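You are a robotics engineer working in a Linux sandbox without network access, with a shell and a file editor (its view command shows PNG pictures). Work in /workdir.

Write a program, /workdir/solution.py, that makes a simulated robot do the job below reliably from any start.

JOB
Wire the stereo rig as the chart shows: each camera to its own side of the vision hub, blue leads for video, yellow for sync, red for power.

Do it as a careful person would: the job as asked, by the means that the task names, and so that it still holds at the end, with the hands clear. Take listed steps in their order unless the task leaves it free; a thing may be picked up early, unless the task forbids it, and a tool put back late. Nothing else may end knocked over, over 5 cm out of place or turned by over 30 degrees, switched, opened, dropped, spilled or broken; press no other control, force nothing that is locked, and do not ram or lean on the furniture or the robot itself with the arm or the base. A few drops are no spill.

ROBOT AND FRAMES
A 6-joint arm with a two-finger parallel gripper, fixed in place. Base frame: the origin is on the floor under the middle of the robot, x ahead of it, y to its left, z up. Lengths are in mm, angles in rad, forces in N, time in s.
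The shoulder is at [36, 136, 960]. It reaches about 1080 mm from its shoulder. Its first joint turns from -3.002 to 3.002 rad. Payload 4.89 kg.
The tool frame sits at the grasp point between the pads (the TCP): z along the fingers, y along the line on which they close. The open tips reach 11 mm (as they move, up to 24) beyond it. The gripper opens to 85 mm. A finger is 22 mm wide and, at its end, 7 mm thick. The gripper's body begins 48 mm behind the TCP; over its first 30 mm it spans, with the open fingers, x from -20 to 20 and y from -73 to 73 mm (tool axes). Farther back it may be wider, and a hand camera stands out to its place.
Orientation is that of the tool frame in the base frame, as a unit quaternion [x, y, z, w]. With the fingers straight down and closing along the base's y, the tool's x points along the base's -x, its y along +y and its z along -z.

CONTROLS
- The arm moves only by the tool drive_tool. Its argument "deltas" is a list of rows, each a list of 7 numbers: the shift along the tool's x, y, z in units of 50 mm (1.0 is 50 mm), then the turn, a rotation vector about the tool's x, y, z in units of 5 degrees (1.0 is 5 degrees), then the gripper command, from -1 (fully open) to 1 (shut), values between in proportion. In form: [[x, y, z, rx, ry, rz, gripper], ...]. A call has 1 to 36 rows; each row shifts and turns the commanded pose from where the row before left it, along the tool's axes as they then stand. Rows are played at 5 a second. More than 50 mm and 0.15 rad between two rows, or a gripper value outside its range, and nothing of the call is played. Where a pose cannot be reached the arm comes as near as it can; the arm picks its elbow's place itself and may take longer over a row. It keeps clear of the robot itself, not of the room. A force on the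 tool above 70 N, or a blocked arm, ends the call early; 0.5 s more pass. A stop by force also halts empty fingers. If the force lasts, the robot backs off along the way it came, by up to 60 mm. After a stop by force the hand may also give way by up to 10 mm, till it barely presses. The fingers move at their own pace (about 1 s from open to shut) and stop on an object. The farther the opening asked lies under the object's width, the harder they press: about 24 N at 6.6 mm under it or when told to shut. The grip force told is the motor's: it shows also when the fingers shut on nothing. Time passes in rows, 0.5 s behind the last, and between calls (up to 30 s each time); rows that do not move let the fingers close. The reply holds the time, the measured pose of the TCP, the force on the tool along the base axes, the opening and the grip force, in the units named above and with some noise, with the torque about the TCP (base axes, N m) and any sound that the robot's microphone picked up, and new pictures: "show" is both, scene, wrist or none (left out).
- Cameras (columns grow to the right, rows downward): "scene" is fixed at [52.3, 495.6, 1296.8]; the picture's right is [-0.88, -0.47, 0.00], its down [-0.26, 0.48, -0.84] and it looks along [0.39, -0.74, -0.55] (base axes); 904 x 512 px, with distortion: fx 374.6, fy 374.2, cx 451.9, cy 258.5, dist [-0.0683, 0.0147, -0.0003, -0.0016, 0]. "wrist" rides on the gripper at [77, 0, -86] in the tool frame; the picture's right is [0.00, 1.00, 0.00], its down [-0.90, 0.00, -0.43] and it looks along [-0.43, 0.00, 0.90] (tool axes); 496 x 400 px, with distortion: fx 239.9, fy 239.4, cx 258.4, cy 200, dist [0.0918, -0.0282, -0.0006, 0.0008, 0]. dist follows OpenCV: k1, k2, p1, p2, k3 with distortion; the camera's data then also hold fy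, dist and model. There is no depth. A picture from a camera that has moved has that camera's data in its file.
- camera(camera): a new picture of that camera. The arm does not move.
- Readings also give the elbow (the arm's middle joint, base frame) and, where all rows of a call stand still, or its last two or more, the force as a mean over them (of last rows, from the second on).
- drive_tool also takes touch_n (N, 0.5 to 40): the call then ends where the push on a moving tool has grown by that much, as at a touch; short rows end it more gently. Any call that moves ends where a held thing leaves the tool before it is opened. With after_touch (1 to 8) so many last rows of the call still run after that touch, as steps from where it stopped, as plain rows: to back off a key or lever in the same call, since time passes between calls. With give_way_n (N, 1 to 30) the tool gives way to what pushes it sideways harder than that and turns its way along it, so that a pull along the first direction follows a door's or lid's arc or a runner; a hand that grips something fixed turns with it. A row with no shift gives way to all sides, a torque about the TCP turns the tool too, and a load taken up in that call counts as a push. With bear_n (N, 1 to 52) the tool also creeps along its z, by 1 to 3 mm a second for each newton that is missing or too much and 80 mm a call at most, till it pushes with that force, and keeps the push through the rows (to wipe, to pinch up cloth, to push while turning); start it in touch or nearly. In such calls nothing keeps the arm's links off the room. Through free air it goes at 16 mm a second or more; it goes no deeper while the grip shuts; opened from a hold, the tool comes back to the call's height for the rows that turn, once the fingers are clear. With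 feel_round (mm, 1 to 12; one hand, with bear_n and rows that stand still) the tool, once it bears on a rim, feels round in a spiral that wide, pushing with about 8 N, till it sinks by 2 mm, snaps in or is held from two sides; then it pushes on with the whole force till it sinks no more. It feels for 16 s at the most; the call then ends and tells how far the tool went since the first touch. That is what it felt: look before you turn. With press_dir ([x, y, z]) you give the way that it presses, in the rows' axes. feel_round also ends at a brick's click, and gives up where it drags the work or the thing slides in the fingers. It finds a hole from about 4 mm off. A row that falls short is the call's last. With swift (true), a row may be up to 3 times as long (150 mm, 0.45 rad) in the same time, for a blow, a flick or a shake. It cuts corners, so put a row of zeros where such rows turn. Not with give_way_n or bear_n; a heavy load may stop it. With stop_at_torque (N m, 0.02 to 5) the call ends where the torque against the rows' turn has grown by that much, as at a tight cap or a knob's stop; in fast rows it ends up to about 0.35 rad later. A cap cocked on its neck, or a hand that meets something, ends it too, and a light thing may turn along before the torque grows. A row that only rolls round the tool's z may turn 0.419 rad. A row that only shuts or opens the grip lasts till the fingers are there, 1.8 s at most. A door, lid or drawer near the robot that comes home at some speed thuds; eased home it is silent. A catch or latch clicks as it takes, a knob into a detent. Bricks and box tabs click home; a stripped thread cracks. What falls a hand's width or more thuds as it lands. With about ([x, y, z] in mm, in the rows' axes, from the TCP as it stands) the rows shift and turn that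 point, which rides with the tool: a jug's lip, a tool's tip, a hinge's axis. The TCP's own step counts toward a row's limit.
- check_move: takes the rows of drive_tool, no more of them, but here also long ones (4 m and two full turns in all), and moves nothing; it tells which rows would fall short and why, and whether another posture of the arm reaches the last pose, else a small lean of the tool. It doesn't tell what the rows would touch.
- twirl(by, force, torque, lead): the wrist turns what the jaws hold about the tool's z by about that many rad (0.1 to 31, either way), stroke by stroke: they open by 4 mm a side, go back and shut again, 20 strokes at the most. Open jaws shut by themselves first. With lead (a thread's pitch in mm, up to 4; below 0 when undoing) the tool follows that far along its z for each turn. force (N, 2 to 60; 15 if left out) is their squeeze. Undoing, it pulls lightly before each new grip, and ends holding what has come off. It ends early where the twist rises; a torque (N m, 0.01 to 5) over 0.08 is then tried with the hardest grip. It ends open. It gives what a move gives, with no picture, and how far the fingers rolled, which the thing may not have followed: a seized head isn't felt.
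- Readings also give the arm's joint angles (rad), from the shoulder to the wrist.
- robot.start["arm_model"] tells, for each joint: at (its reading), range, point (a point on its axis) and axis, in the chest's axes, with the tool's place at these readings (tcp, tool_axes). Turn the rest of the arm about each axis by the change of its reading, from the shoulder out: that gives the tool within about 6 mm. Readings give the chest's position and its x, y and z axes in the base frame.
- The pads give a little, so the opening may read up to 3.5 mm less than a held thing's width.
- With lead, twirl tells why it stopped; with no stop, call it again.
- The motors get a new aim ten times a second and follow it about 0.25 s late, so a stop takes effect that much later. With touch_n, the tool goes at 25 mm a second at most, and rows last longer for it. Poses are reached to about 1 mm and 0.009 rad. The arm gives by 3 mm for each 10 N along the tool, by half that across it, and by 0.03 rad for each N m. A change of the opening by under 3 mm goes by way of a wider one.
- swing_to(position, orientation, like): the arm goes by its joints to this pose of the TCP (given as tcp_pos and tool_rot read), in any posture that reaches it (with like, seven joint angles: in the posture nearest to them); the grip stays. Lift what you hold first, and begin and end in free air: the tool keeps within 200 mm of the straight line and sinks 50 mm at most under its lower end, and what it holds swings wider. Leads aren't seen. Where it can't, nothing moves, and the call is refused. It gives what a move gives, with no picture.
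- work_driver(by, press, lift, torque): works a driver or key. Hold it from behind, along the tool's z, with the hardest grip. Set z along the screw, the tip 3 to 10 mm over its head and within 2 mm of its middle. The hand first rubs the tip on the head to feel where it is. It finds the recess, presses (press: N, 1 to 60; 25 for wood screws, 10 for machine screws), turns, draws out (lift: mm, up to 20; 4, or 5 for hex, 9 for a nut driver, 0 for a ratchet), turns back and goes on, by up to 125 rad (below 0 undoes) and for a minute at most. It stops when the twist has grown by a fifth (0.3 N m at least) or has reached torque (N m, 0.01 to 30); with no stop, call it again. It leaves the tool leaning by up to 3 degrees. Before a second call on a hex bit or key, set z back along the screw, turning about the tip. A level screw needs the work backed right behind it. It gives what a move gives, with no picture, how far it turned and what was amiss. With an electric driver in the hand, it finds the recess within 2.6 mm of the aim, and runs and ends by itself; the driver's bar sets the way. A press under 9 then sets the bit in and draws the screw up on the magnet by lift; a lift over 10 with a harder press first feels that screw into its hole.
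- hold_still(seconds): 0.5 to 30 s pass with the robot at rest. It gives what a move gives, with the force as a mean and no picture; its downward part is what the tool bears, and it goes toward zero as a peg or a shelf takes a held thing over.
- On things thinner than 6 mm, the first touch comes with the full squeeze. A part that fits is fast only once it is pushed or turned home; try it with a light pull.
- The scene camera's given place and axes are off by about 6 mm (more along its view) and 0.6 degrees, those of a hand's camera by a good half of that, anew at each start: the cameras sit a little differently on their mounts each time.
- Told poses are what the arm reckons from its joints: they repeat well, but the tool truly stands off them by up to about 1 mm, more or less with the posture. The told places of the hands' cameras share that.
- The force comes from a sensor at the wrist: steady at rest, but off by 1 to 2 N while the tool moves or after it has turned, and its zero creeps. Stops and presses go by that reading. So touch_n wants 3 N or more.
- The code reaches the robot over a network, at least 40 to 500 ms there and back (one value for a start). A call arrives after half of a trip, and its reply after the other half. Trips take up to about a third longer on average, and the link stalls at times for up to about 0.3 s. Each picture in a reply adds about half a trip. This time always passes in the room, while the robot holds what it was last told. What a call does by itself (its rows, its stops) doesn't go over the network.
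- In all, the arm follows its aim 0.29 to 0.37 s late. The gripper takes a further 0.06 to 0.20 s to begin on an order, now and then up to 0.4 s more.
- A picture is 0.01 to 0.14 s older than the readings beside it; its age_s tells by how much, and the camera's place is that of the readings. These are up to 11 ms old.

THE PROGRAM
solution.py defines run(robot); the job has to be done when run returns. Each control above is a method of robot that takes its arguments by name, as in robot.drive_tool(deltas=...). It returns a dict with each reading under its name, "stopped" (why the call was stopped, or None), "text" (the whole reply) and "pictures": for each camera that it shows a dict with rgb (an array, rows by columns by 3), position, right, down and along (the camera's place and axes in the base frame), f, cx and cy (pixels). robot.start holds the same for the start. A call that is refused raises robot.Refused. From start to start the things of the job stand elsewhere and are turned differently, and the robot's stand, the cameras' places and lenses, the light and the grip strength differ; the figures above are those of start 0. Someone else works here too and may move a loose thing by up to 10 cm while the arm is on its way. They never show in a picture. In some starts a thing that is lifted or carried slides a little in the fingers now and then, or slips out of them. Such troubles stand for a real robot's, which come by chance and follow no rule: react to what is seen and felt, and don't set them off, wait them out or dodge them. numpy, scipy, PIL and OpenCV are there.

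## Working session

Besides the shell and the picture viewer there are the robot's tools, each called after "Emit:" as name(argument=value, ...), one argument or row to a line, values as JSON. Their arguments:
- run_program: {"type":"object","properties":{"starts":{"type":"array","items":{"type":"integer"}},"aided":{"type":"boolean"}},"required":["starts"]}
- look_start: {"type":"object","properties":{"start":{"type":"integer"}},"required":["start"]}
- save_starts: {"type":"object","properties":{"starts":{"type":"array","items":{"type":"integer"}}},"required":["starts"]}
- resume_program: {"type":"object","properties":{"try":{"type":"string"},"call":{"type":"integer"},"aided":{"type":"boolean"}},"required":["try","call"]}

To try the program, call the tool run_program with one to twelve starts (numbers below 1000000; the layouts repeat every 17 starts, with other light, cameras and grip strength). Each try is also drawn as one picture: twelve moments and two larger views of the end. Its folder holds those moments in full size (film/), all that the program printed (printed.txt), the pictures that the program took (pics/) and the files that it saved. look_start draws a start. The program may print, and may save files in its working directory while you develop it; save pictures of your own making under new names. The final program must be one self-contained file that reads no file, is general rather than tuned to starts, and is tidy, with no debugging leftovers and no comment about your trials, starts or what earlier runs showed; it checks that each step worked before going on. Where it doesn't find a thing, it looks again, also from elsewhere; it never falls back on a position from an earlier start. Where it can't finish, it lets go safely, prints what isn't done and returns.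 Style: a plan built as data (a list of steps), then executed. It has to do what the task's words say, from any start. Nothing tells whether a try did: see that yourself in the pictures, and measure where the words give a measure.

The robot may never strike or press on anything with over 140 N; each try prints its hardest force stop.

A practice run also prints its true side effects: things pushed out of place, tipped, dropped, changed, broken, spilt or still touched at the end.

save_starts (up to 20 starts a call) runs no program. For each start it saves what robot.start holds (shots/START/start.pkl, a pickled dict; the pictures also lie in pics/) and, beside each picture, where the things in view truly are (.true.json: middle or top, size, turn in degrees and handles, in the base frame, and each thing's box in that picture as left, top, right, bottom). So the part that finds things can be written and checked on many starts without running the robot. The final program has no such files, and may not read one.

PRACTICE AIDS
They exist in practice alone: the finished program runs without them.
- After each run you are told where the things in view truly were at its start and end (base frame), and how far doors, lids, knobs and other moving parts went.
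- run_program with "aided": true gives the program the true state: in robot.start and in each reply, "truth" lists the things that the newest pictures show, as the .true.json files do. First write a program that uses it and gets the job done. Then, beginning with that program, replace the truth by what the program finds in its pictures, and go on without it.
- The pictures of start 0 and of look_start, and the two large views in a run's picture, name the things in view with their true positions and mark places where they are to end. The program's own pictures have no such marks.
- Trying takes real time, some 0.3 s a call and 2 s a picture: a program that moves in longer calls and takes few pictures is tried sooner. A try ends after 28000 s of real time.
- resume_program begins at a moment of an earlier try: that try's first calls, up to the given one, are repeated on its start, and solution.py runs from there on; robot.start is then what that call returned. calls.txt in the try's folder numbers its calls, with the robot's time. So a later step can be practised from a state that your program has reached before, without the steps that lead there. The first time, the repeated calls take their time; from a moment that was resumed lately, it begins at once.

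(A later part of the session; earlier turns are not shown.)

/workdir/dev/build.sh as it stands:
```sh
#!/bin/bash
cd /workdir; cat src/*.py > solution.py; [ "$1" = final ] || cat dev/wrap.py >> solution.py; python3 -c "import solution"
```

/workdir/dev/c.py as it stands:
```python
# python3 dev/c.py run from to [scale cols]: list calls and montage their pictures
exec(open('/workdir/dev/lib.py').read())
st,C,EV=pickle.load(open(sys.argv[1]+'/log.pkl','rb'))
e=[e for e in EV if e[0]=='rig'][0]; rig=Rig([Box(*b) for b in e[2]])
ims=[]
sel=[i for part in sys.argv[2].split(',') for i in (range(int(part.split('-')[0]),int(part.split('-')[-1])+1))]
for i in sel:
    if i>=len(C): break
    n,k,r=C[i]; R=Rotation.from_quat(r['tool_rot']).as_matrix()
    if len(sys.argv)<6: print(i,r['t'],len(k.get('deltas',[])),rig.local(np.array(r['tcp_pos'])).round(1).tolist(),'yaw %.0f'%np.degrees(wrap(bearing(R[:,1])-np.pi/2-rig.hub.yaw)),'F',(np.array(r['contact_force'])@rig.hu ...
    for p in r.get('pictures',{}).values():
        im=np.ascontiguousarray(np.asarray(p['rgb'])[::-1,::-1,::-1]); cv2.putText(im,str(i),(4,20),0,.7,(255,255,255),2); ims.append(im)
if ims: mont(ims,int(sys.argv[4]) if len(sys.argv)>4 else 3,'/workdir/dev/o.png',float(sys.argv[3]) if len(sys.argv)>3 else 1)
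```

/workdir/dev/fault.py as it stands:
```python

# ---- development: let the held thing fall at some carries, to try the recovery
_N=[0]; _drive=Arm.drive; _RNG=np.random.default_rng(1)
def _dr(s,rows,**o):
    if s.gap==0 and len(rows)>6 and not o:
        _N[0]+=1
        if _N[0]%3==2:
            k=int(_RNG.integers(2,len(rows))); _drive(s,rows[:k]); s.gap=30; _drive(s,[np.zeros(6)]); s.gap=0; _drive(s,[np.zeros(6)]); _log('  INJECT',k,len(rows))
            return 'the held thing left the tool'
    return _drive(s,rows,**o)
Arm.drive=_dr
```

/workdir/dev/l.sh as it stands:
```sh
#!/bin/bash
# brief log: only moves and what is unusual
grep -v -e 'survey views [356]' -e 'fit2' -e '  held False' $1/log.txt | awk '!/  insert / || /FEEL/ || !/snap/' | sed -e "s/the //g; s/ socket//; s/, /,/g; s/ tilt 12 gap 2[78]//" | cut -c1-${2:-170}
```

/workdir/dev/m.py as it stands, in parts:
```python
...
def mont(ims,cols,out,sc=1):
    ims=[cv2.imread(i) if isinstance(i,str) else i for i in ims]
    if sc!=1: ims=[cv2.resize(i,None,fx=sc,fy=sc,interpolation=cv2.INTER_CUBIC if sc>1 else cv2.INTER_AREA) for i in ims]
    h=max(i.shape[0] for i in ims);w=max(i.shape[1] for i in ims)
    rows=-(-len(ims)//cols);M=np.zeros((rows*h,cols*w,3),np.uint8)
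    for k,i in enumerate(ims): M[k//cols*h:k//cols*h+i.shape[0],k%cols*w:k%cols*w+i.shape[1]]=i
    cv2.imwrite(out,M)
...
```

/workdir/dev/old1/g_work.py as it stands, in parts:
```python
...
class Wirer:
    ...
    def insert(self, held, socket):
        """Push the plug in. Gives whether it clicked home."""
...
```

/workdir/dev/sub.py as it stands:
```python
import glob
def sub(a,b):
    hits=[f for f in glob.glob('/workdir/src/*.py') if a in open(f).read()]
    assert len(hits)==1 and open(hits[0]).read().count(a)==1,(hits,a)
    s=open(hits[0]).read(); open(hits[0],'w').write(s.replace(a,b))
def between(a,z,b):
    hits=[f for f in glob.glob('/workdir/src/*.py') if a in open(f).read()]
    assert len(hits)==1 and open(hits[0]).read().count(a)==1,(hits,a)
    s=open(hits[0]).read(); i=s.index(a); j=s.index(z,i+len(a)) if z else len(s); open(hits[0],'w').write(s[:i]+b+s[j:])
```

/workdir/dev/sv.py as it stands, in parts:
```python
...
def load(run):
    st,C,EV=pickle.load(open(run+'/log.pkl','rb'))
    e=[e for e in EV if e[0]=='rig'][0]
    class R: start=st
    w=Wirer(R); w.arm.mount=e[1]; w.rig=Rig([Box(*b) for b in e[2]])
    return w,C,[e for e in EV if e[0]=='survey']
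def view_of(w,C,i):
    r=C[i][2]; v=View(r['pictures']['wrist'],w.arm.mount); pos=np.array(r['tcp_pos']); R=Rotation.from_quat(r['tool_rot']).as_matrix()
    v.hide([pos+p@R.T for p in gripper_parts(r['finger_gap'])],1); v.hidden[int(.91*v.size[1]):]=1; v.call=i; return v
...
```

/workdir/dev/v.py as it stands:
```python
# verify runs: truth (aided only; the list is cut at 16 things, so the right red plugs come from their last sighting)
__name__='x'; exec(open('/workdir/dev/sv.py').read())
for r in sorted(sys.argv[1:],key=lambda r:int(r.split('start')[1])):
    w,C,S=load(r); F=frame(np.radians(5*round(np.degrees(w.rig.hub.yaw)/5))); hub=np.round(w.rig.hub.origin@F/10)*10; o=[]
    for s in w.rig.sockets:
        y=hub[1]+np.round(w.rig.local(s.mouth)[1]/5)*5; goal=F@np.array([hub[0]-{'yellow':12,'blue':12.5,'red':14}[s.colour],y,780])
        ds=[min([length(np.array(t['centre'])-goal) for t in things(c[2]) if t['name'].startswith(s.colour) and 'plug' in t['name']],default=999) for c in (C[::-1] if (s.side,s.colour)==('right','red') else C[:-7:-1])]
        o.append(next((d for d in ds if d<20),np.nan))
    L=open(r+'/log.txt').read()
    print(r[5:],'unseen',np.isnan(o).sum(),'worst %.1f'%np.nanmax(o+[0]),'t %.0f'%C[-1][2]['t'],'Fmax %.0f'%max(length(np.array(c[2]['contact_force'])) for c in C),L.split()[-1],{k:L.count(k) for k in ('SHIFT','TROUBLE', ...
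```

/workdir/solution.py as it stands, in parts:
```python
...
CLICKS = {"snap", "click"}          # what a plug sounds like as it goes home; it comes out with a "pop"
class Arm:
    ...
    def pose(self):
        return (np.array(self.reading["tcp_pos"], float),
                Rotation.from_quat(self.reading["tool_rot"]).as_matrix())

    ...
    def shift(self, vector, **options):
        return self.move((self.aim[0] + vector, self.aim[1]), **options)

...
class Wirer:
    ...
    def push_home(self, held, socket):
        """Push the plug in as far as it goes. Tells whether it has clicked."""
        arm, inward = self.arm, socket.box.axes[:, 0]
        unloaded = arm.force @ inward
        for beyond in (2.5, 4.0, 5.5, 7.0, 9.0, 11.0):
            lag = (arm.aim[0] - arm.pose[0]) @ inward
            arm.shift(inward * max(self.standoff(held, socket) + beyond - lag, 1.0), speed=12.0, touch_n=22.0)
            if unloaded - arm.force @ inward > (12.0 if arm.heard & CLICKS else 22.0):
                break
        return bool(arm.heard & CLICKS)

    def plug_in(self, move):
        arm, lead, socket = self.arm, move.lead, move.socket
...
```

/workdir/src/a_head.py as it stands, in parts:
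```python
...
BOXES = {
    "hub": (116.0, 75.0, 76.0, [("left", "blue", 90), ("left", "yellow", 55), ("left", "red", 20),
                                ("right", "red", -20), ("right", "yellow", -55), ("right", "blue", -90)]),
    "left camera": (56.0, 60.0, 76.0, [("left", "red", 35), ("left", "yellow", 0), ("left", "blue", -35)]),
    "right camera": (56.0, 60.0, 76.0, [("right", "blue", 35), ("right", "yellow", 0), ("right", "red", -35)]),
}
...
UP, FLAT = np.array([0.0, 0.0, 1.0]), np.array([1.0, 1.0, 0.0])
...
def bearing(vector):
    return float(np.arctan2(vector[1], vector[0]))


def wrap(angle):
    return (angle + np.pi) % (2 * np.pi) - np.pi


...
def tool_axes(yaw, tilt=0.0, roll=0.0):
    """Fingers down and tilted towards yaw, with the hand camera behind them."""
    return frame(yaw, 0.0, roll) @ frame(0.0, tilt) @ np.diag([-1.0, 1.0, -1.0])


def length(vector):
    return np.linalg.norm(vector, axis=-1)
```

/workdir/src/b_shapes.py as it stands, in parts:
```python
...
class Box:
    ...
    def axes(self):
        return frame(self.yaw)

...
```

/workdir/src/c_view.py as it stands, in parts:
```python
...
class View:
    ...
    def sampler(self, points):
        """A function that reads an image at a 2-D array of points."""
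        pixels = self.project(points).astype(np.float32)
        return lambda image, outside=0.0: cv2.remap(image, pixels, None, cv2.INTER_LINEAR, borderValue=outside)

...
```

View /workdir/dev/o.png

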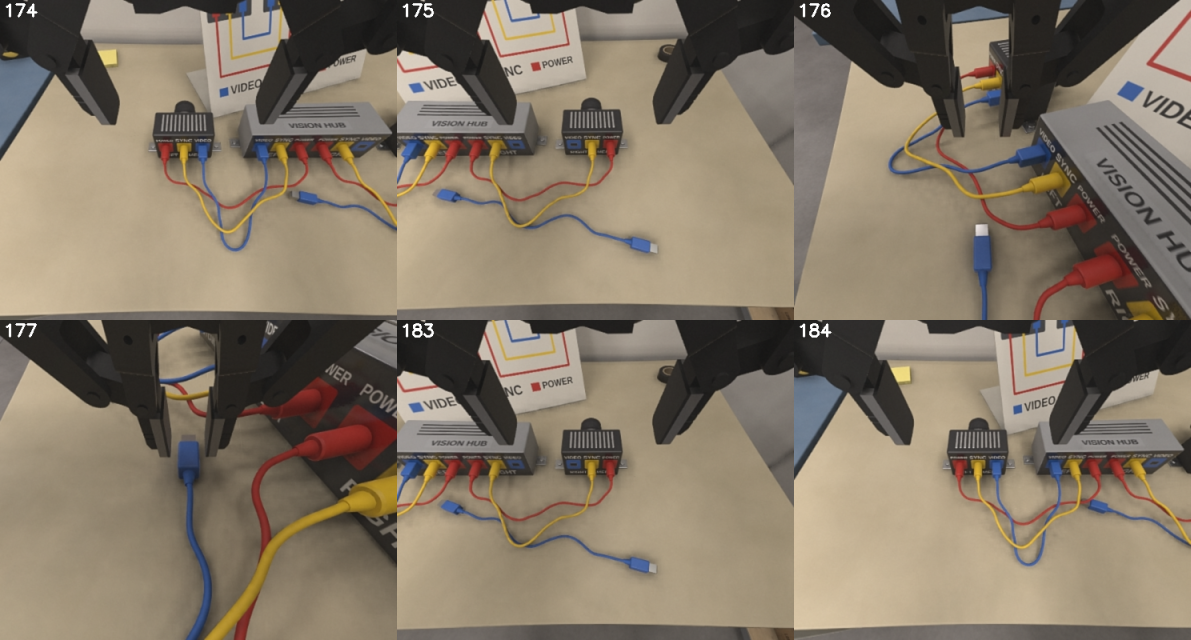

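```bash
cd /workdir && cat > /tmp/e8.py <<'EOF'
import sys; sys.path.insert(0,'/workdir/dev')
from sub import sub,between
sub('''                break
        return bool(arm.heard & CLICKS)
''','''                break
        arm.shift(0.6 * (arm.pose[0] - arm.aim[0]))         # eased off, so the hand doesn't spring on when it opens
        return bool(arm.heard & CLICKS)
''')
EOF
python3 /tmp/e8.py && dev/build.sh && cat dev/fault.py >> solution.py
```

```text
(no output)
```

Emit:
run_program(
  starts=[30,33,35,36,38,41],
  aided=true,
)

```text
start 30: the program ran to its end; ended at 963 s after 390 calls; force stops 0; side effects: none; picture: runs/021_start30/film.png
truly, at the start (base frame, mm): yellow sync lead middle [613.0, 176.0, 743.0]; yellow sync plug middle [612.0, 5.0, 747.0], turned 180.0 degrees; yellow sync plug middle [614.0, 346.0, 747.0], turned 0.0 degrees; red power lead middle [679.0, 246.0, 743.0]; red power plug middle [676.0, 78.0, 747.0], turned 179.0 degrees; red power plug middle [681.0, 415.0, 747.0], turned -1.0 degrees; blue video lead middle [727.0, 135.0, 743.0]; blue video plug middle [750.0, -33.0, 747.0], turned -172.0 degrees; blue video plug middle [704.0, 304.0, 747.0], turned 8.0 degrees; blue video lead middle [719.0, -293.0, 744.0]; blue video plug middle [761.0, -129.0, 747.0], turned -14.0 degrees; blue video plug middle [676.0, -458.0, 747.0], turned 166.0 degrees; yellow sync lead middle [666.0, -203.0, 743.0]; yellow sync plug middle [661.0, -33.0, 747.0], turned 2.0 degrees; yellow sync plug middle [670.0, -374.0, 747.0], turned -178.0 degrees; red power lead middle [735.0, -237.0, 743.0]
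truly, at the end (base frame, mm): yellow sync lead middle [682.0, 98.0, 770.0]; yellow sync plug middle [768.0, 5.0, 780.0], turned -90.0 degrees; yellow sync plug middle [768.0, 185.0, 780.0], turned -90.0 degrees; red power lead middle [711.0, 95.0, 771.0]; red power plug middle [766.0, -30.0, 780.0], turned -90.0 degrees; red power plug middle [766.0, 220.0, 780.0], turned -90.0 degrees; blue video lead middle [675.0, 88.0, 766.0]; blue video plug middle [767.0, 40.0, 780.0], turned -90.0 degrees; blue video plug middle [767.0, 150.0, 780.0], turned -90.0 degrees; blue video lead middle [675.0, -185.0, 761.0]; blue video plug middle [767.0, -140.0, 780.0], turned -90.0 degrees; blue video plug middle [768.0, -250.0, 780.0], turned -90.0 degrees; yellow sync lead middle [684.0, -190.0, 764.0]; yellow sync plug middle [768.0, -105.0, 780.0], turned -90.0 degrees; yellow sync plug middle [768.0, -285.0, 780.0], turned -90.0 degrees; red power lead middle [705.0, -200.0, 765.0]
Setback (connect the right camera's red lead): the arm did not arrive (the held thing left the tool).
Setback (connect the left camera's blue lead): the arm did not arrive (the held thing left the tool).
Setback (connect the right camera's yellow lead): seen from close by, the plug is not clear.
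Setback (connect the right camera's yellow lead): the arm did not arrive (the held thing left the tool).
Setback (connect the right camera's red lead): the arm did not arrive (the held thing left the tool).
Setback (connect the right camera's blue lead): the arm did not arrive (the held thing left the tool).
Setback (connect the right camera's blue lead): the arm did not arrive (the held thing left the tool).
Setback (connect the left camera's red lead): the arm did not arrive (the held thing left the tool).
Setback (connect the left camera's yellow lead): the arm did not arrive (the held thing left the tool).
Setback (connect the left camera's red lead): the arm did not arrive (the held thing left the tool).
All six leads are plugged in.

start 33: the program ran to its end; ended at 996 s after 413 calls; force stops 0; side effects: none; picture: runs/021_start33/film.png
truly, at the start (base frame, mm): yellow sync lead middle [688.0, 395.0, 743.0]; yellow sync plug middle [672.0, 225.0, 747.0], turned 175.0 degrees; yellow sync plug middle [704.0, 565.0, 747.0], turned -5.0 degrees; red power lead middle [855.0, 456.0, 743.0]; red power plug middle [866.0, 287.0, 747.0], turned 180.0 degrees; red power plug middle [867.0, 624.0, 747.0], turned 0.0 degrees; blue video lead middle [858.0, 282.0, 743.0]; blue video plug middle [850.0, 113.0, 747.0], turned 178.0 degrees; blue video plug middle [864.0, 452.0, 747.0], turned -2.0 degrees; blue video lead middle [692.0, -115.0, 744.0]; blue video plug middle [680.0, 50.0, 748.0], turned 1.0 degrees; blue video plug middle [681.0, -290.0, 747.0], turned -180.0 degrees; yellow sync lead middle [755.0, -39.0, 743.0]; yellow sync plug middle [759.0, 131.0, 747.0], turned -1.0 degrees; yellow sync plug middle [751.0, -210.0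, 747.0], turned 179.0 degrees; red power lead middle [703.0, 42.0, 743.0]
truly, at the end (base frame, mm): yellow sync lead middle [781.0, 299.0, 770.0]; yellow sync plug middle [868.0, 205.0, 780.0], turned -90.0 degrees; yellow sync plug middle [868.0, 385.0, 780.0], turned -90.0 degrees; red power lead middle [802.0, 296.0, 782.0]; red power plug middle [866.0, 170.0, 780.0], turned 91.0 degrees; red power plug middle [866.0, 420.0, 780.0], turned 90.0 degrees; blue video lead middle [773.0, 299.0, 761.0]; blue video plug middle [867.0, 241.0, 780.0], turned -90.0 degrees; blue video plug middle [867.0, 351.0, 780.0], turned -90.0 degrees; blue video lead middle [782.0, 22.0, 770.0]; blue video plug middle [867.0, 61.0, 780.0], turned -90.0 degrees; blue video plug middle [867.0, -49.0, 780.0], turned -90.0 degrees; yellow sync lead middle [786.0, 8.0, 760.0]; yellow sync plug middle [868.0, 95.0, 780.0], turned -90.0 degrees; yellow sync plug middle [868.0, -85.0, 780.0], turned -90.0 degrees; red power lead middle [803.0, 3.0, 771.0]
Setback (connect the right camera's yellow lead): the arm did not arrive (the held thing left the tool).
Setback (connect the left camera's blue lead): the arm did not arrive (the held thing left the tool).
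Setback (connect the right camera's red lead): the arm did not arrive (the held thing left the tool).
Setback (connect the right camera's blue lead): the arm did not arrive (the held thing left the tool).
Setback (connect the right camera's blue lead): the arm did not arrive (the held thing left the tool).
Setback (connect the right camera's red lead): the arm did not arrive (the held thing left the tool).
Setback (connect the left camera's yellow lead): the arm did not arrive (the held thing left the tool).
Setback (connect the left camera's red lead): the arm did not arrive (the held thing left the tool).
Setback (connect the left camera's red lead): the fingers did not close on the right thing.
Setback (connect the left camera's red lead): the arm did not arrive (the held thing left the tool).
All six leads are plugged in.

start 35: the program ran to its end; ended at 812 s after 342 calls; force stops 0; side effects: none; picture: runs/021_start35/film.png
truly, at the start (base frame, mm): yellow sync lead middle [634.0, 236.0, 743.0]; yellow sync plug middle [616.0, 66.0, 747.0], turned 174.0 degrees; yellow sync plug middle [652.0, 405.0, 747.0], turned -6.0 degrees; red power lead middle [689.0, 308.0, 743.0]; red power plug middle [699.0, 140.0, 747.0], turned -177.0 degrees; red power plug middle [679.0, 476.0, 747.0], turned 3.0 degrees; blue video lead middle [781.0, 216.0, 743.0]; blue video plug middle [774.0, 46.0, 747.0], turned 174.0 degrees; blue video plug middle [810.0, 384.0, 747.0], turned -6.0 degrees; blue video lead middle [630.0, -177.0, 743.0]; blue video plug middle [612.0, -8.0, 747.0], turned 6.0 degrees; blue video plug middle [647.0, -346.0, 747.0], turned -174.0 degrees; yellow sync lead middle [694.0, -149.0, 743.0]; yellow sync plug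 middle [695.0, 21.0, 747.0], turned 0.0 degrees; yellow sync plug middle [693.0, -320.0, 747.0], turned 180.0 degrees; red power lead middle [790.0, -47.0, 743.0]
truly, at the end (base frame, mm): yellow sync lead middle [731.0, 197.0, 770.0]; yellow sync plug middle [818.0, 105.0, 780.0], turned -90.0 degrees; yellow sync plug middle [818.0, 285.0, 780.0], turned -90.0 degrees; red power lead middle [752.0, 194.0, 770.0]; red power plug middle [816.0, 70.0, 780.0], turned -90.0 degrees; red power plug middle [816.0, 320.0, 780.0], turned -89.0 degrees; blue video lead middle [724.0, 190.0, 758.0]; blue video plug middle [817.0, 140.0, 779.0], turned -90.0 degrees; blue video plug middle [817.0, 250.0, 780.0], turned -90.0 degrees; blue video lead middle [724.0, -85.0, 765.0]; blue video plug middle [817.0, -40.0, 780.0], turned -90.0 degrees; blue video plug middle [818.0, -150.0, 780.0], turned -90.0 degrees; yellow sync lead middle [733.0, -91.0, 764.0]; yellow sync plug middle [818.0, -5.0, 780.0], turned -90.0 degrees; yellow sync plug middle [818.0, -185.0, 780.0], turned -90.0 degrees; red power lead middle [753.0, -95.0, 767.0]
Setback (connect the left camera's blue lead): the arm did not arrive (the held thing left the tool).
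Setback (connect the right camera's yellow lead): the arm did not arrive (the held thing left the tool).
Setback (connect the right camera's blue lead): the arm did not arrive (the held thing left the tool).
Setback (connect the right camera's red lead): the arm did not arrive (the held thing left the tool).
Setback (connect the right camera's red lead): seen from close by, the lead cannot be pinched there.
Setback (connect the left camera's red lead): the arm did not arrive (the held thing left the tool).
Setback (connect the right camera's red lead): seen from close by, the lead cannot be pinched there.
Setback (connect the left camera's yellow lead): the arm did not arrive (the held thing left the tool).
Setback (connect the right camera's red lead): the arm did not arrive (the held thing left the tool).
All six leads are plugged in.

start 36: the program ran to its end; ended at 1044 s after 377 calls; force stops 0; side effects: none; picture: runs/021_start36/film.png
truly, at the start (base frame, mm): yellow sync lead middle [528.0, 173.0, 743.0]; yellow sync plug middle [529.0, 2.0, 747.0], turned -180.0 degrees; yellow sync plug middle [527.0, 343.0, 747.0], turned 0.0 degrees; red power lead middle [639.0, 50.0, 743.0]; red power plug middle [697.0, -108.0, 747.0], turned -160.0 degrees; red power plug middle [579.0, 208.0, 747.0], turned 20.0 degrees; blue video lead middle [707.0, 156.0, 743.0]; blue video plug middle [703.0, -13.0, 747.0], turned 179.0 degrees; blue video plug middle [710.0, 327.0, 747.0], turned -1.0 degrees; blue video lead middle [600.0, -194.0, 743.0]; blue video plug middle [643.0, -30.0, 747.0], turned -15.0 degrees; blue video plug middle [556.0, -358.0, 747.0], turned 165.0 degrees; yellow sync lead middle [661.0, -361.0, 745.0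]; yellow sync plug middle [691.0, -193.0, 747.0], turned -11.0 degrees; yellow sync plug middle [628.0, -528.0, 747.0], turned 169.0 degrees; red power lead middle [673.0, -295.0, 743.0]
truly, at the end (base frame, mm): yellow sync lead middle [633.0, 93.0, 773.0]; yellow sync plug middle [718.0, 5.0, 780.0], turned -92.0 degrees; yellow sync plug middle [717.0, 185.0, 780.0], turned -90.0 degrees; red power lead middle [651.0, 94.0, 768.0]; red power plug middle [716.0, -30.0, 780.0], turned -91.0 degrees; red power plug middle [716.0, 220.0, 780.0], turned -89.0 degrees; blue video lead middle [624.0, 103.0, 762.0]; blue video plug middle [717.0, 40.0, 780.0], turned -90.0 degrees; blue video plug middle [718.0, 150.0, 780.0], turned -90.0 degrees; blue video lead middle [624.0, -186.0, 766.0]; blue video plug middle [718.0, -140.0, 780.0], turned -90.0 degrees; blue video plug middle [717.0, -250.0, 781.0], turned -90.0 degrees; yellow sync lead middle [635.0, -199.0, 771.0]; yellow sync plug middle [718.0, -105.0, 780.0], turned 90.0 degrees; yellow sync plug middle [718.0, -285.0, 780.0], turned 90.0 degrees; red power lead middle [654.0, -196.0, 767.0]
Setback (connect the right camera's yellow lead): the arm did not arrive (the held thing left the tool).
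Setback (connect the left camera's red lead): the arm did not arrive (the held thing left the tool).
Setback (connect the left camera's yellow lead): the arm did not arrive (the held thing left the tool).
Setback (connect the left camera's yellow lead): the arm did not arrive (the held thing left the tool).
Setback (connect the left camera's yellow lead): the arm did not arrive (out of reach).
Setback (connect the left camera's yellow lead): the arm did not arrive (out of reach).
Setback (connect the left camera's yellow lead): the arm did not arrive (out of reach).
Setback (connect the left camera's yellow lead): the arm did not arrive (the held thing left the tool).
Setback (connect the right camera's red lead): the arm did not arrive (the held thing left the tool).
Setback (connect the right camera's red lead): the arm did not arrive (the held thing left the tool).
Setback (connect the right camera's blue lead): the arm did not arrive (the held thing left the tool).
Setback (connect the right camera's yellow lead): the arm did not arrive (the held thing left the tool).
All six leads are plugged in.

start 38: the program ran to its end; ended at 1150 s after 426 calls; force stops 0; side effects: none; picture: runs/021_start38/film.png
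truly, at the start (base frame, mm): yellow sync lead middle [637.0, 294.0, 744.0]; yellow sync plug middle [637.0, 124.0, 748.0], turned 177.0 degrees; yellow sync plug middle [640.0, 462.0, 747.0], turned -2.0 degrees; red power lead middle [650.0, 217.0, 744.0]; red power plug middle [640.0, 50.0, 747.0], turned 178.0 degrees; red power plug middle [665.0, 382.0, 747.0], turned -3.0 degrees; blue video lead middle [761.0, 209.0, 743.0]; blue video plug middle [746.0, 40.0, 747.0], turned 172.0 degrees; blue video plug middle [794.0, 377.0, 747.0], turned -8.0 degrees; blue video lead middle [712.0, -236.0, 743.0]; blue video plug middle [726.0, -66.0, 747.0], turned -5.0 degrees; blue video plug middle [697.0, -405.0, 747.0], turned 175.0 degrees; yellow sync lead middle [637.0, -217.0, 743.0]; yellow sync plug middle [633.0, -47.0, 747.0], turned 1.0 degrees; yellow sync plug middle [641.0, -388.0, 747.0], turned -179.0 degrees; red power lead middle [762.0, -301.0, 743.0]
truly, at the end (base frame, mm): yellow sync lead middle [682.0, 149.0, 767.0]; yellow sync plug middle [768.0, 55.0, 780.0], turned -90.0 degrees; yellow sync plug middle [768.0, 235.0, 780.0], turned -90.0 degrees; red power lead middle [703.0, 145.0, 766.0]; red power plug middle [766.0, 20.0, 780.0], turned -91.0 degrees; red power plug middle [766.0, 270.0, 780.0], turned -90.0 degrees; blue video lead middle [673.0, 151.0, 761.0]; blue video plug middle [768.0, 90.0, 780.0], turned -90.0 degrees; blue video plug middle [768.0, 200.0, 780.0], turned -90.0 degrees; blue video lead middle [674.0, -136.0, 763.0]; blue video plug middle [767.0, -90.0, 780.0], turned -90.0 degrees; blue video plug middle [767.0, -200.0, 780.0], turned -90.0 degrees; yellow sync lead middle [689.0, -135.0, 763.0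]; yellow sync plug middle [767.0, -55.0, 780.0], turned -90.0 degrees; yellow sync plug middle [768.0, -235.0, 780.0], turned -90.0 degrees; red power lead middle [703.0, -148.0, 764.0]
Setback (connect the right camera's red lead): the arm did not arrive (the held thing left the tool).
Setback (connect the right camera's yellow lead): the arm did not arrive (the held thing left the tool).
Setback (connect the left camera's yellow lead): the arm did not arrive (the held thing left the tool).
Setback (connect the right camera's yellow lead): the arm did not arrive (the held thing left the tool).
Setback (connect the right camera's yellow lead): the arm did not arrive (stopped in row 6: the held thing left the tool; the commanded pose is now the measured one).
Setback (connect the right camera's yellow lead): the fingers did not close on the right thing.
Setback (connect the right camera's yellow lead): the arm did not arrive (the held thing left the tool).
Setback (connect the right camera's blue lead): seen from close by, the plug is not clear.
Setback (connect the left camera's blue lead): the arm did not arrive (the held thing left the tool).
Setback (connect the right camera's blue lead): seen from close by, the plug is not clear.
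Setback (connect the left camera's yellow lead): the arm did not arrive (the held thing left the tool).
Setback (connect the right camera's blue lead): the arm did not arrive (the held thing left the tool).
All six leads are plugged in.

start 41: the program ran to its end; ended at 769 s after 294 calls; force stops 0; side effects: none; picture: runs/021_start41/film.png
truly, at the start (base frame, mm): yellow sync lead middle [683.0, 275.0, 748.0]; yellow sync plug middle [715.0, 106.0, 747.0], turned -174.0 degrees; yellow sync plug middle [676.0, 443.0, 747.0], turned 8.0 degrees; red power lead middle [684.0, 212.0, 744.0]; red power plug middle [662.0, 47.0, 747.0], turned 179.0 degrees; red power plug middle [720.0, 375.0, 747.0], turned -14.0 degrees; blue video lead middle [709.0, 195.0, 743.0]; blue video plug middle [734.0, 29.0, 747.0], turned -172.0 degrees; blue video plug middle [681.0, 360.0, 747.0], turned 10.0 degrees; blue video lead middle [683.0, -245.0, 743.0]; blue video plug middle [682.0, -75.0, 747.0], turned 0.0 degrees; blue video plug middle [684.0, -415.0, 747.0], turned -180.0 degrees; yellow sync lead middle [743.0, -253.0, 743.0]; yellow sync plug middle [753.0, -83.0, 747.0], turned -3.0 degrees; yellow sync plug middle [733.0, -424.0, 747.0], turned 177.0 degrees; red power lead middle [865.0, -208.0, 743.0]
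truly, at the end (base frame, mm): yellow sync lead middle [784.0, 155.0, 767.0]; yellow sync plug middle [868.0, 56.0, 780.0], turned -91.0 degrees; yellow sync plug middle [868.0, 235.0, 780.0], turned -90.0 degrees; red power lead middle [800.0, 145.0, 767.0]; red power plug middle [866.0, 21.0, 780.0], turned -91.0 degrees; red power plug middle [866.0, 270.0, 780.0], turned -89.0 degrees; blue video lead middle [772.0, 147.0, 766.0]; blue video plug middle [867.0, 91.0, 780.0], turned -90.0 degrees; blue video plug middle [867.0, 201.0, 780.0], turned -90.0 degrees; blue video lead middle [774.0, -136.0, 765.0]; blue video plug middle [868.0, -90.0, 780.0], turned -90.0 degrees; blue video plug middle [868.0, -200.0, 780.0], turned -90.0 degrees; yellow sync lead middle [783.0, -140.0, 764.0]; yellow sync plug middle [868.0, -55.0, 780.0], turned -90.0 degrees; yellow sync plug middle [868.0, -235.0, 780.0], turned -90.0 degrees; red power lead middle [804.0, -147.0, 767.0]
Setback (connect the right camera's red lead): the arm did not arrive (the held thing left the tool).
Setback (connect the right camera's yellow lead): the arm did not arrive (the held thing left the tool).
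Setback (connect the right camera's blue lead): the arm did not arrive (the held thing left the tool).
Setback (connect the left camera's red lead): the arm did not arrive (the held thing left the tool).
Setback (connect the left camera's yellow lead): the arm did not arrive (the held thing left the tool).
Setback (connect the left camera's blue lead): the arm did not arrive (the held thing left the tool).
All six leads are plugged in.
```

```bash
cd /workdir; python3 dev/v.py runs/021_*; dev/l.sh runs/021_start36 150| grep -B3 -A1 "out of reach"; dev/l.sh runs/021_start38 150| grep -B2 -A4 "  stop"; python3 - <<'EOF'
import re,glob,numpy as np
A=[]
for f in sorted(glob.glob('/workdir/runs/0[12][0-9]_*/log.txt')):
    if int(f.split('/')[-2][:3])<16: continue
    for l in open(f):
        if 'insert' in l:
            m=re.findall(r'\[(-?[\d.]+), (-?[\d.]+), (-?[\d.]+)\]',l)
            if not m: continue
            v=np.array(m[-1],float); A.append(v)
            if abs(v[0]+0.5)>1.8 or abs(v[1])>1.8 or abs(v[2])>1.8 or 'snap' not in l: print(f.split('/')[-2],l.strip()[:190])
A=np.array(A); print(len(A),A.mean(0),A.std(0))
EOF
```

```text
021_start30 unseen 2 worst 0.5 t 963 Fmax 22 12 {'SHIFT': 8, 'TROUBLE': 10, 'ROLL': 3, 'PUT DOWN': 5, 'heard': 1}
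021_start33 unseen 2 worst 1.1 t 996 Fmax 23 12 {'SHIFT': 10, 'TROUBLE': 10, 'FEEL': 1, 'PUT DOWN': 6, 'heard': 1}
021_start35 unseen 2 worst 1.1 t 812 Fmax 22 12 {'SHIFT': 8, 'TROUBLE': 9, 'FEEL': 2, 'PUT DOWN': 7}
021_start36 unseen 2 worst 1.1 t 1044 Fmax 22 12 {'SHIFT': 10, 'TROUBLE': 12, 'FEEL': 1, 'PUT DOWN': 7}
021_start38 unseen 2 worst 1.0 t 1150 Fmax 21 12 {'SHIFT': 12, 'TROUBLE': 12, 'FEEL': 1, 'PUT DOWN': 5, '  stop': 1}
021_start41 unseen 2 worst 1.1 t 769 Fmax 24 12 {'SHIFT': 3, 'TROUBLE': 6, 'PUT DOWN': 6}
[149 418s]   survey views 2 plugs 6 of 7 leads [('right','blue'),('right','yellow'),('left','yellow'),('right','red')]
[152 427s] SHIFT 0.7 left cable at [-127.  216.] by [ -0. 155.] lean 0 y[-58,99,3]@-36 y[-13,235,41]@-0
[162 460s] PLUG -2.7 y[-117,387,8]@-180 -> hub's left yellow mate y[-13,235,41]@-0
[163 469s]   TROUBLE connect arm did not arrive (out of reach) gap 27.3
[163 469s] PLUG -0.7 y[-117,387,8]@-180 -> hub's left yellow mate y[-13,235,41]@-0
[164 474s]   TROUBLE connect arm did not arrive (out of reach) gap 27.3
[164 474s] PLUG 1.3 y[-117,387,8]@-180 -> hub's left yellow mate y[-13,235,41]@-0
[165 478s]   TROUBLE connect arm did not arrive (out of reach) gap 27.3
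[165 478s] SHIFT 2.8 left cable at [-40. 386.] by [ 32. -32.] lean 0 y[-117,387,8]@-180 y[-13,235,41]@-0
[193 515s]   survey views 2 plugs 6 of 7 leads [('left','blue'),('right','blue'),('right','yellow'),('left','yellow')]
[196 524s] SHIFT -0.6 right boot at [ -70. -236.] by [-83. -34.] lean 0 y[-50,-254,8]@-41 y[-13,-55,41]@0
[201 535s]   stop stopped in row 6: held thing left tool; commanded pose is now measured one
[203 541s]   TROUBLE connect arm did not arrive (stopped in row 6: held thing left tool; commanded pose is now measured one) gap 16.1
[205 552s]   survey views 2 plugs 6 of 7 leads [('left','blue'),('right','blue'),('right','yellow'),('left','yellow')]
[208 560s] SHIFT 2.1 right cable at [-148. -112.] by [ 21. -21.] lean 0 y[-54,-268,8]@-49 y[-13,-55,41]@0
[218 588s]   survey views 2 plugs 6 of 7 leads [('left','blue'),('right','blue'),('right','yellow'),('left','yellow')]
016_start11 [32 90s]   insert  [-8.3, 0.7, -0.5]F-3 [-0.3, 0.8, -0.5]F-8 [1.4, 0.7, -0.5]F-8snap [1.8, 0.7, -0.5]F-10 [1.8, 0.7, -0.6]F-17
016_start11 [62 166s]   insert  [-5.4, 0.5, -0.6]F-3 [-0.0, 0.6, -0.9]F-8 [1.6, 0.5, -0.8]F-8snap [1.7, 0.5, -0.7]F-14 [1.6, 0.4, -0.8]F-17
016_start11 [91 241s]   insert  [-8.8, 0.4, -0.5]F-2 [-0.4, 0.7, -0.8]F-8 [1.4, 0.4, -0.5]F-8snap [1.6, 0.4, -0.5]F-14 [1.6, 0.4, -0.5]F-17
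016_start11 [119 313s]   insert  [-7.9, 0.7, -0.5]F-3 [0.3, 0.4, -0.6]F-8snap [1.7, 0.3, -0.8]F-9 [1.7, 0.3, -0.8]F-15 [1.7, 0.4, -0.8]F-17
016_start11 [178 458s]   insert  [-8.9, 0.6, -0.9]F-2 [-0.1, 0.3, -0.4]F-8 [0.5, 0.4, -0.8]F-8snap [1.7, 0.7, -0.8]F-13 [1.9, 0.7, -0.9]F-15
016_start12 [64 144s]   insert  [-7.9, 0.9, -0.7]F-2 [-0.2, 1.1, -0.7]F-8snap [1.5, 1.4, -0.9]F-10 [1.6, 1.3, -0.8]F-14
016_start12 [91 216s]   insert  [-8.2, 1.0, -0.8]!F1 FEEL[-3.3, 1.2, 1.4]!F1snap [-3.2, 1.2, 1.5]F-14
016_start12 [163 373s]   insert  [-8.5, 1.0, -0.4]F-3 [-0.2, 0.9, -0.5]F-8 [1.4, 1.3, -0.5]F-9snap [1.4, 1.3, -0.5]F-13 [1.4, 1.2, -0.5]F-20
016_start4 [82 197s]   insert  [-7.9, -0.2, -0.7]F-3 [0.0, -0.1, -0.8]F-8 [1.7, -0.2, -0.6]F-8snap [1.8, -0.3, -0.7]F-12 [1.9, -0.4, -0.7]F-19
016_start4 [97 232s]   insert  [-8.6, -0.3, -0.2]F-2 [-0.9, -0.2, -0.4]F-11 [0.9, -0.3, -0.6]F-10snap [1.8, -0.2, -0.6]F-13 [2.2, -0.2, -1.1]F-17
016_start4 [112 266s]   insert  [-9.5, -0.3, -0.7]F-2 [-0.8, -0.2, -0.6]F-8 [1.2, -0.3, -0.6]F-7snap [1.6, -0.3, -0.6]F-12 [1.6, -0.3, -0.6]F-16
016_start4 [201 467s]   insert  [-8.5, -0.2, -1.0]F-3 [0.4, -0.2, -0.9]F-9snap [1.5, -0.2, -0.9]F-10 [1.4, -0.2, -0.9]F-13 [1.4, -0.3, -0.9]F-20
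017_start13 [22 54s]   insert  [-5.1, 0.1, 0.3]F-5 [-0.2, 0.1, -0.3]F-8snap [0.9, 0.2, -0.3]F-10 [1.1, 0.1, -0.5]F-15 [1.8, -0.0, 0.1]F-16
017_start13 [99 253s]   insert  [-9.3, -0.1, -0.5]F-3 [-0.4, 0.1, -0.5]F-8snap [0.9, -0.0, -0.5]F-10 [1.1, -0.1, -0.6]F-13 [1.6, -0.1, -0.2]F-18
017_start13 [138 347s]   insert  [-8.9, 0.2, -0.3]F-3 [-0.6, -0.2, -0.6]F-8snap [0.9, -0.1, -0.8]F-9 [1.0, -0.1, -0.8]F-11 [1.6, -0.1, -0.7]F-17
017_start14 [102 245s]   insert  [-8.1, 0.7, -0.6]F-3 [0.2, 0.8, -0.7]F-8snap [1.2, 0.9, -0.8]F-8 [1.4, 0.9, -0.8]F-13 [1.4, 0.9, -0.8]F-16
017_start14 [227 539s]   insert  [-5.6, 1.0, -0.5]F-4 [0.2, 0.8, -0.6]F-8snap [1.2, 0.7, -0.4]F-10 [1.2, 0.7, -0.4]F-14 [1.6, 0.6, -0.4]F-18
017_start15 [52 137s]   insert  [-9.4, 0.5, -0.6]!F0 [-0.6, 0.6, -0.6]F-8 [1.3, 0.6, -0.5]F-8snap [1.6, 0.5, -0.4]F-12 [1.6, 0.5, -0.5]F-16
017_start15 [80 202s]   insert  [-9.0, 0.9, -0.1]F-2 [0.1, 0.8, -0.3]F-8snap [1.1, 0.8, -0.2]F-9 [1.4, 0.7, -0.4]F-14 [1.7, 0.9, -0.4]F-16
017_start15 [122 299s]   insert  [-5.6, 0.8, -0.9]F-4 [0.1, 0.8, -0.8]F-8snap [1.2, 1.1, -0.9]F-10 [1.2, 1.0, -0.9]F-16 [1.4, 1.1, -1.1]F-18
017_start15 [187 452s]   insert  [-8.7, 0.8, -0.5]F-2 [0.6, 1.0, -0.4]F-8snap [1.5, 1.0, -0.1]F-9 [1.5, 1.0, -0.2]F-15
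017_start15 [202 482s]   insert  [-5.2, 0.7, 0.2]F-5 [0.0, 0.7, -0.0]F-8snap [0.7, 0.6, -0.0]F-11 [1.0, 0.7, -0.5]F-13 [1.6, 0.7, -1.4]F-19
017_start17 [223 553s]   insert  [-9.5, 1.1, -0.8]F-4 [-0.4, 1.4, -0.8]F-9snap [-0.3, 1.4, -0.8]F-13 [1.2, 1.1, 0.2]F-14 [1.6, 1.0, 0.5]F-17
017_start19 [124 324s]   insert  [-6.0, 0.5, -0.1]F-5 [-0.1, 0.5, -0.5]F-8snap [0.2, 0.5, -0.5]F-10 [0.7, 0.5, -0.1]F-16 [1.9, 0.5, 0.5]F-17
017_start19 [212 546s]   insert .2]!F7 [-137.6, -151.5, 20.6]!F3 [-139.2, -141.9, 21.3]!F6 [-140.4, -153.8, 42.1]!F9 [-145.5, -142.4, 55.7]F13pop [-27.1, -271.2, 44.6]F-0 [-24.4, -225.2, 44.9]F-0 [-23.3
017_start24 [166 447s]   insert  [-8.5, -1.1, -0.7]F-4 [0.2, -1.3, -0.8]F-9snap [1.4, -1.1, -1.0]F-10 [1.4, -1.1, -1.1]F-14 [1.5, -1.1, -1.0]F-21
017_start24 [194 518s]   insert  [-8.2, -1.3, -1.1]F-3 [-0.7, -1.2, -1.1]F-9 [1.5, -1.0, -1.0]F-8snap [1.6, -0.9, -1.1]F-12 [1.7, -0.9, -1.0]F-16
017_start9 [54 157s]   insert  [-9.1, -0.7, -0.5]F-2 [-0.1, -0.7, -0.5]F-8snap [1.4, -0.5, -0.3]F-11 [1.4, -0.4, -0.4]F-16
017_start9 [98 272s]   insert  [-7.2, -0.4, -0.6]F-3 [0.3, -0.2, -0.6]F-9 [1.9, -0.4, -0.9]F-10snap [1.9, -0.4, -0.9]F-12 [2.0, -0.4, -0.9]F-19
017_start9 [211 573s]   insert  [-8.0, -0.5, -0.6]F-1 [-1.5, -0.4, -0.7]F-11 [0.9, -0.6, -0.5]F-8snap [2.6, -0.6, -0.7]F-10 [2.7, -0.5, -0.7]F-14
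017_start9 [240 644s]   insert  [-8.9, -0.8, -0.9]F-1 [0.2, -0.8, -0.7]F-8 [1.9, -0.6, -0.8]F-8snap [2.1, -0.6, -0.7]F-10 [2.2, -0.5, -0.7]F-15
018_start21 [174 500s]   insert  [-7.8, 1.5, -1.1]F-3 [-0.2, 1.5, -1.0]F-8snap [1.5, 1.4, -0.9]F-8 [1.6, 1.5, -1.0]F-12 [1.6, 1.4, -1.0]F-16
018_start21 [226 643s]   insert  [-9.1, 1.2, -0.5]F-2 [0.1, 1.3, -0.7]F-8snap [1.0, 1.3, -0.7]F-8 [1.4, 1.3, -0.7]F-14
018_start25 [131 308s]   insert  [-9.3, 0.7, -0.4]F-3 [0.2, 0.9, -0.5]F-8snap [0.9, 0.8, -0.7]F-9 [1.6, 0.9, -0.3]F-12 [2.1, 0.9, -0.2]F-16
018_start28 [45 121s]   insert  [-5.8, 1.1, -0.0]F-2 [0.0, 1.2, -0.3]F-9 [1.4, 1.2, -0.2]F-9snap [1.5, 1.2, -0.2]F-14 [1.5, 1.2, -0.3]F-18
018_start28 [104 265s]   insert  [-8.2, 1.3, -0.7]F-3 [-0.6, 1.2, -0.4]F-8 [1.3, 1.1, -0.4]F-7snap [1.6, 1.0, -0.4]F-10 [1.7, 1.1, -0.5]F-14 [1.8, 0.9, -0.7]F-21
018_start28 [119 300s]   insert  [-7.9, 1.0, -0.7]F-2 [0.0, 1.2, -0.7]F-9 [2.1, 1.4, -0.6]F-8snap [2.2, 1.5, -0.5]F-12 [2.3, 1.4, -0.6]F-15
018_start28 [187 460s]   insert  [-9.2, 1.2, -0.5]F-2 [-0.5, 1.3, -0.4]F-8 [0.9, 1.3, -0.5]F-8snap [1.8, 1.1, -0.6]F-10 [2.0, 1.1, -0.7]F-14
019_start30 [44 117s]   insert  [-5.8, 1.2, -0.5]F-3 [-0.8, 1.2, -0.6]F-8 [1.0, 1.3, -0.7]F-8snap [1.4, 1.3, -0.7]F-11 [2.1, 1.3, -0.6]F-15
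019_start30 [140 377s]   insert  [-12.8, 1.0, 0.0]!F-1 FEEL[-6.1, 1.7, 1.4]!F-0 [-1.8, 1.6, 2.0]F-17snap
019_start30 [187 492s]   insert  [-8.6, 1.2, -0.8]!F2 [-2.4, 1.2, -0.1]F-11snap
019_start31 [327 804s]   insert  [-8.4, 0.2, -0.4]F-3 [2.2, 0.7, 0.5]F-2 [4.9, 0.2, 2.9]F-2 [5.1, 0.3, 3.0]F-3 [5.8, -0.0, 2.9]F-6 [5.8, -0.1, 2.8]F-12 [5.9, -0.0, 2.8]F-21
019_start37 [57 147s]   insert  [-8.1, 0.9, -0.4]F-3 [-0.5, 0.9, -0.4]F-8 [1.4, 0.9, -0.4]F-9snap [1.6, 0.9, -0.5]F-15 [1.6, 0.9, -0.4]F-18
019_start37 [196 494s]   insert  [-9.2, 0.4, -0.3]F-3 [-0.2, 0.5, -0.1]F-8snap [0.7, 0.4, -0.2]F-13 [0.7, 0.4, -0.3]F-15 [2.0, 0.5, 0.3]F-16
019_start37 [319 796s]   insert  [-9.4, 0.3, -0.0]F-2 [0.0, 0.3, 0.2]F-8snap [0.5, 0.4, 0.2]F-10 [0.7, 0.4, 0.1]F-12 [2.0, 0.4, 0.6]F-16
019_start37 [388 966s]   insert  [-8.6, 0.9, -0.4]F-2 [-0.0, 0.9, -0.3]F-8 [1.3, 0.7, -0.5]F-8snap [1.9, 0.9, -0.7]F-14 [2.0, 0.9, -0.7]F-16
020_start100 [110 277s]   insert  [-8.3, 0.6, -0.0]F-2 [-0.2, 0.7, -0.3]F-11 [1.0, 0.6, -0.3]F-11snap [2.0, 0.6, -0.2]F-14 [2.1, 0.6, -0.1]F-19
020_start100 [179 441s]   insert  [-8.9, 0.4, -0.6]F-2 [-0.7, 0.4, -0.7]F-8 [1.2, 0.5, -0.9]F-8snap [1.6, 0.5, -0.9]F-12 [1.6, 0.5, -1.0]F-17
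020_start100 [252 624s]   insert  [-8.5, -0.2, -0.6]F-3 [-0.3, -0.0, -0.6]F-8snap [1.4, 0.3, -0.6]F-10 [1.5, 0.3, -0.5]F-15 [1.5, 0.3, -0.5]F-20
020_start101 [35 91s]   insert  [-8.6, -0.4, -0.4]F-3 [0.2, -0.6, -0.2]F-10snap [1.4, -0.7, 0.9]F-11 [2.4, -0.8, 1.4]F-13 [3.1, -0.6, 1.4]F-15
020_start101 [191 464s]   insert  [-9.2, -0.8, -0.2]F-3 [-0.7, -0.9, -0.3]F-11snap [-0.4, -0.9, -0.1]F-14 [1.2, -0.5, 0.4]F-14 [2.7, -0.8, 1.1]F-14 [3.9, -0.6, 1.1]F-16
020_start103 [128 333s]   insert  [-5.7, 0.7, 0.3]F-5 [0.3, 0.7, 0.3]F-8snap [0.8, 0.7, 0.3]F-11 [1.4, 0.7, -0.6]F-14 [1.4, 0.7, -0.6]F-16 [2.4, 0.5, -0.2]F-22
020_start105 [58 164s]   insert  [-8.1, -1.1, -0.7]F-3 [-0.2, -1.0, -0.8]F-9snap [1.5, -1.3, -0.9]F-8 [1.7, -1.2, -0.9]F-14 [1.6, -1.3, -0.9]F-17
020_start105 [85 238s]   insert  [-5.9, -1.1, -1.2]F-3 [0.1, -1.3, -1.1]F-8snap [1.5, -1.4, -1.2]F-8 [1.6, -1.4, -1.2]F-11 [1.6, -1.5, -1.2]F-17
020_start105 [113 314s]   insert  [-8.9, -1.2, -0.7]F-3 [0.2, -1.3, -0.9]F-8snap [1.4, -1.3, -1.0]F-8 [1.4, -1.4, -0.9]F-12 [1.5, -1.4, -0.9]F-18
020_start106 [108 270s]   insert  [-9.1, -0.5, 0.0]F-3 [-0.5, -0.1, -0.7]F-8snap [0.6, -0.2, -0.6]F-11 [0.9, -0.2, -0.8]F-13 [2.5, -0.4, 0.0]F-17
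020_start106 [186 446s]   insert  [-8.5, -0.5, -0.8]F-2 [-0.0, -0.5, -0.5]F-8 [1.9, -0.5, -0.5]F-9snap [1.9, -0.4, -0.5]F-15
021_start35 [177 423s]   insert  [-5.5, -0.9, -0.2]F-5 [0.5, -0.8, -0.3]F-8snap [1.0, -0.8, -0.6]F-13 [1.0, -0.7, -0.7]F-15 [2.0, -0.9, 0.1]F-17 [3.1, -0.7, 0.5]F-20 [3.0, -0.7, 0.6]F-9
021_start35 [200 481s]   insert  [-10.0, -0.9, -0.0]!F2 FEEL[-6.1, -1.0, 1.2]!F0snap [-4.9, -0.8, -0.5]!F-1 [-3.8, -0.6, -0.5]!F1 [-3.4, -0.8, -0.3]!F-1 [-1.8, -0.8, 0.1]!F2 [-0.2, -0.5, 0.4]!F-0 [1.5, 
021_start38 [175 466s]   insert  [-13.7, 0.1, -0.0]!F-1 FEEL[-6.3, 0.4, -2.6]!F-1 [-4.1, 0.2, -2.2]F-20 [-1.2, 0.5, -1.9]F-18snap [-1.2, 0.5, -2.1]F-9
021_start38 [419 1131s]   insert  [-8.0, 0.6, -0.6]F-3 [-0.3, 0.4, -0.5]F-9 [1.6, 0.4, -0.6]F-9snap [1.6, 0.3, -0.7]F-13 [1.6, 0.3, -0.6]F-18 [1.7, 0.3, -0.6]F-9
021_start41 [155 408s]   insert  [-4.9, 1.1, -0.6]F-5 [0.5, 0.8, -0.4]F-8snap [1.5, 0.9, -0.5]F-10 [1.4, 0.9, -0.5]F-18 [1.5, 1.0, -0.5]F-9
021_start41 [208 546s]   insert  [-8.5, 1.7, -0.0]F-2 [0.2, 1.5, -0.2]F-8 [2.2, 1.7, -0.0]F-9snap [2.2, 1.7, -0.1]F-12 [2.3, 1.8, -0.1]F-17 [2.3, 1.7, -0.1]F-10
021_start41 [261 683s]   insert  [-7.5, 1.2, -0.4]F-3 [0.0, 1.0, -0.6]F-8 [1.8, 0.9, -0.5]F-9snap [2.1, 0.9, -0.5]F-11 [2.1, 0.9, -0.5]F-14 [2.1, 1.1, -0.4]F-22 [2.0, 1.1, -0.6]F-10
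566 [ 0.08286219  0.14275618 -0.53056537] [1.2819512  0.72886632 0.42956387]
```

```bash
cd /workdir && cat > /tmp/e9.py <<'EOF'
import sys; sys.path.insert(0,'/workdir/dev')
from sub import sub,between
sub('''        ahead = bearing((lifted + above) / 2 - self.pivot) - 0.17
        first, last = (wrap(bearing(a[:, 1]) - np.pi / 2 - ahead) for a in (start_axes, axes))
        if abs(last - first) > 2.0:
            poses.append(((lifted + above) / 2, tool_axes(ahead + (first + last) / 2, 0.2)))
''','''        first, last = self.wound_yaw(start, start_axes), self.wound_yaw(position, axes)
        if abs(last - first) > 2.0:
            poses += [(lifted + part * (above - lifted), tool_axes(first + part * (last - first), 0.2))
                      for part in (1 / 3, 2 / 3)]
''')
sub('''    def route(self, position''','''    def wound_yaw(self, position, axes):
        """The tool's yaw at this pose, counted on from where the last joint is in the middle of its range."""
        ahead = bearing(position - self.hand * axes[:, 2] - self.pivot) - 0.17
        return ahead + wrap(bearing(axes[:, 1]) - np.pi / 2 - ahead)

    def route(self, position''')
EOF
python3 /tmp/e9.py && dev/build.sh && python3 dev/c.py runs/021_start36 161-165 1 1 | cut -c1-120; cat > /tmp/q.py <<'EOF'
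__name__='x'
exec(open('/workdir/dev/sv.py').read())
w,C,S=load('runs/021_start36')
for i in (161,162,163): print(C[i][2]['joint angles'] if 'joint angles' in C[i][2] else '', [l for l in C[i][2]['text'].split('\n') if 'reach' in l])
seen={}
for r in sorted(glob.glob('runs/01[6789]_*')+glob.glob('runs/02*')): seen[int(r.split('start')[1])%17]=r
ims=[]
for k in sorted(seen):
    w,C,S=load(seen[k]); row=[]
    for b in (w.rig.boxes[1],w.rig.hub,w.rig.boxes[2]):
        h=BOXES[b.name][0]; y,z=np.meshgrid(np.arange(h,-h,-.8),np.arange(35,-41,-.8)); P=b.origin+y[...,None]*b.axes[:,1]+z[...,None]*UP
        V=[view_of(w,C,i) for i in range(9) if C[i][2].get('pictures')]
        v=min(V,key=lambda v:v.sampler(P)(v.hidden,1.).mean()*5-(b.origin-v.position)@b.axes[:,0]/length(b.origin-v.position)**2*200)
        row.append(v.sampler(P)(v.rgb)[...,::-1].astype(np.uint8))
    ims.append(np.ascontiguousarray(np.hstack(row)))
print(sorted(seen)); mont(ims,3,'/workdir/dev/o.png')
EOF
python3 /tmp/q.py
```

```text
161 460.5 12 [-136.1, -225.2, 263.0] yaw 0 F [-1.4, 2.3, -0.6] gap 85.3  
162 468.8 24 [-159.7, 321.5, 149.5] yaw -160 F [1.1, -2.3, 0.8] gap 27.3  
163 473.5 5 [-160.1, 321.9, 149.4] yaw -160 F [1.2, -2.2, 0.8] gap 27.3  
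164 477.9 5 [-159.0, 322.3, 149.6] yaw -160 F [1.1, -2.0, 0.9] gap 27.3  
165 487.2 25 [35.2, 394.4, 119.7] yaw 7 F [-1.5, 2.4, -0.8] gap 18.5  
[-0.733, 0.222, 0.0, 1.716, 2.028, 1.489, -0.735] []
[0.262, 0.431, 0.0, 1.672, 1.894, 1.585, 3.061] ['out of reach, approached as far as the arm can: row 20 (row 20: joint 6 at its end (1 is at the shoulder); short by 10.0 mm and 0.052 rad)']
[0.262, 0.429, 0.0, 1.674, 1.895, 1.583, 3.06] ['out of reach, approached as far as the arm can: row 1 (row 1: joint 6 at its end (1 is at the shoulder); short by 22.0 mm and 0.105 rad)']
[0, 1, 2, 3, 4, 5, 6, 7, 8, 9, 10, 11, 12, 13, 14, 15, 16]
```

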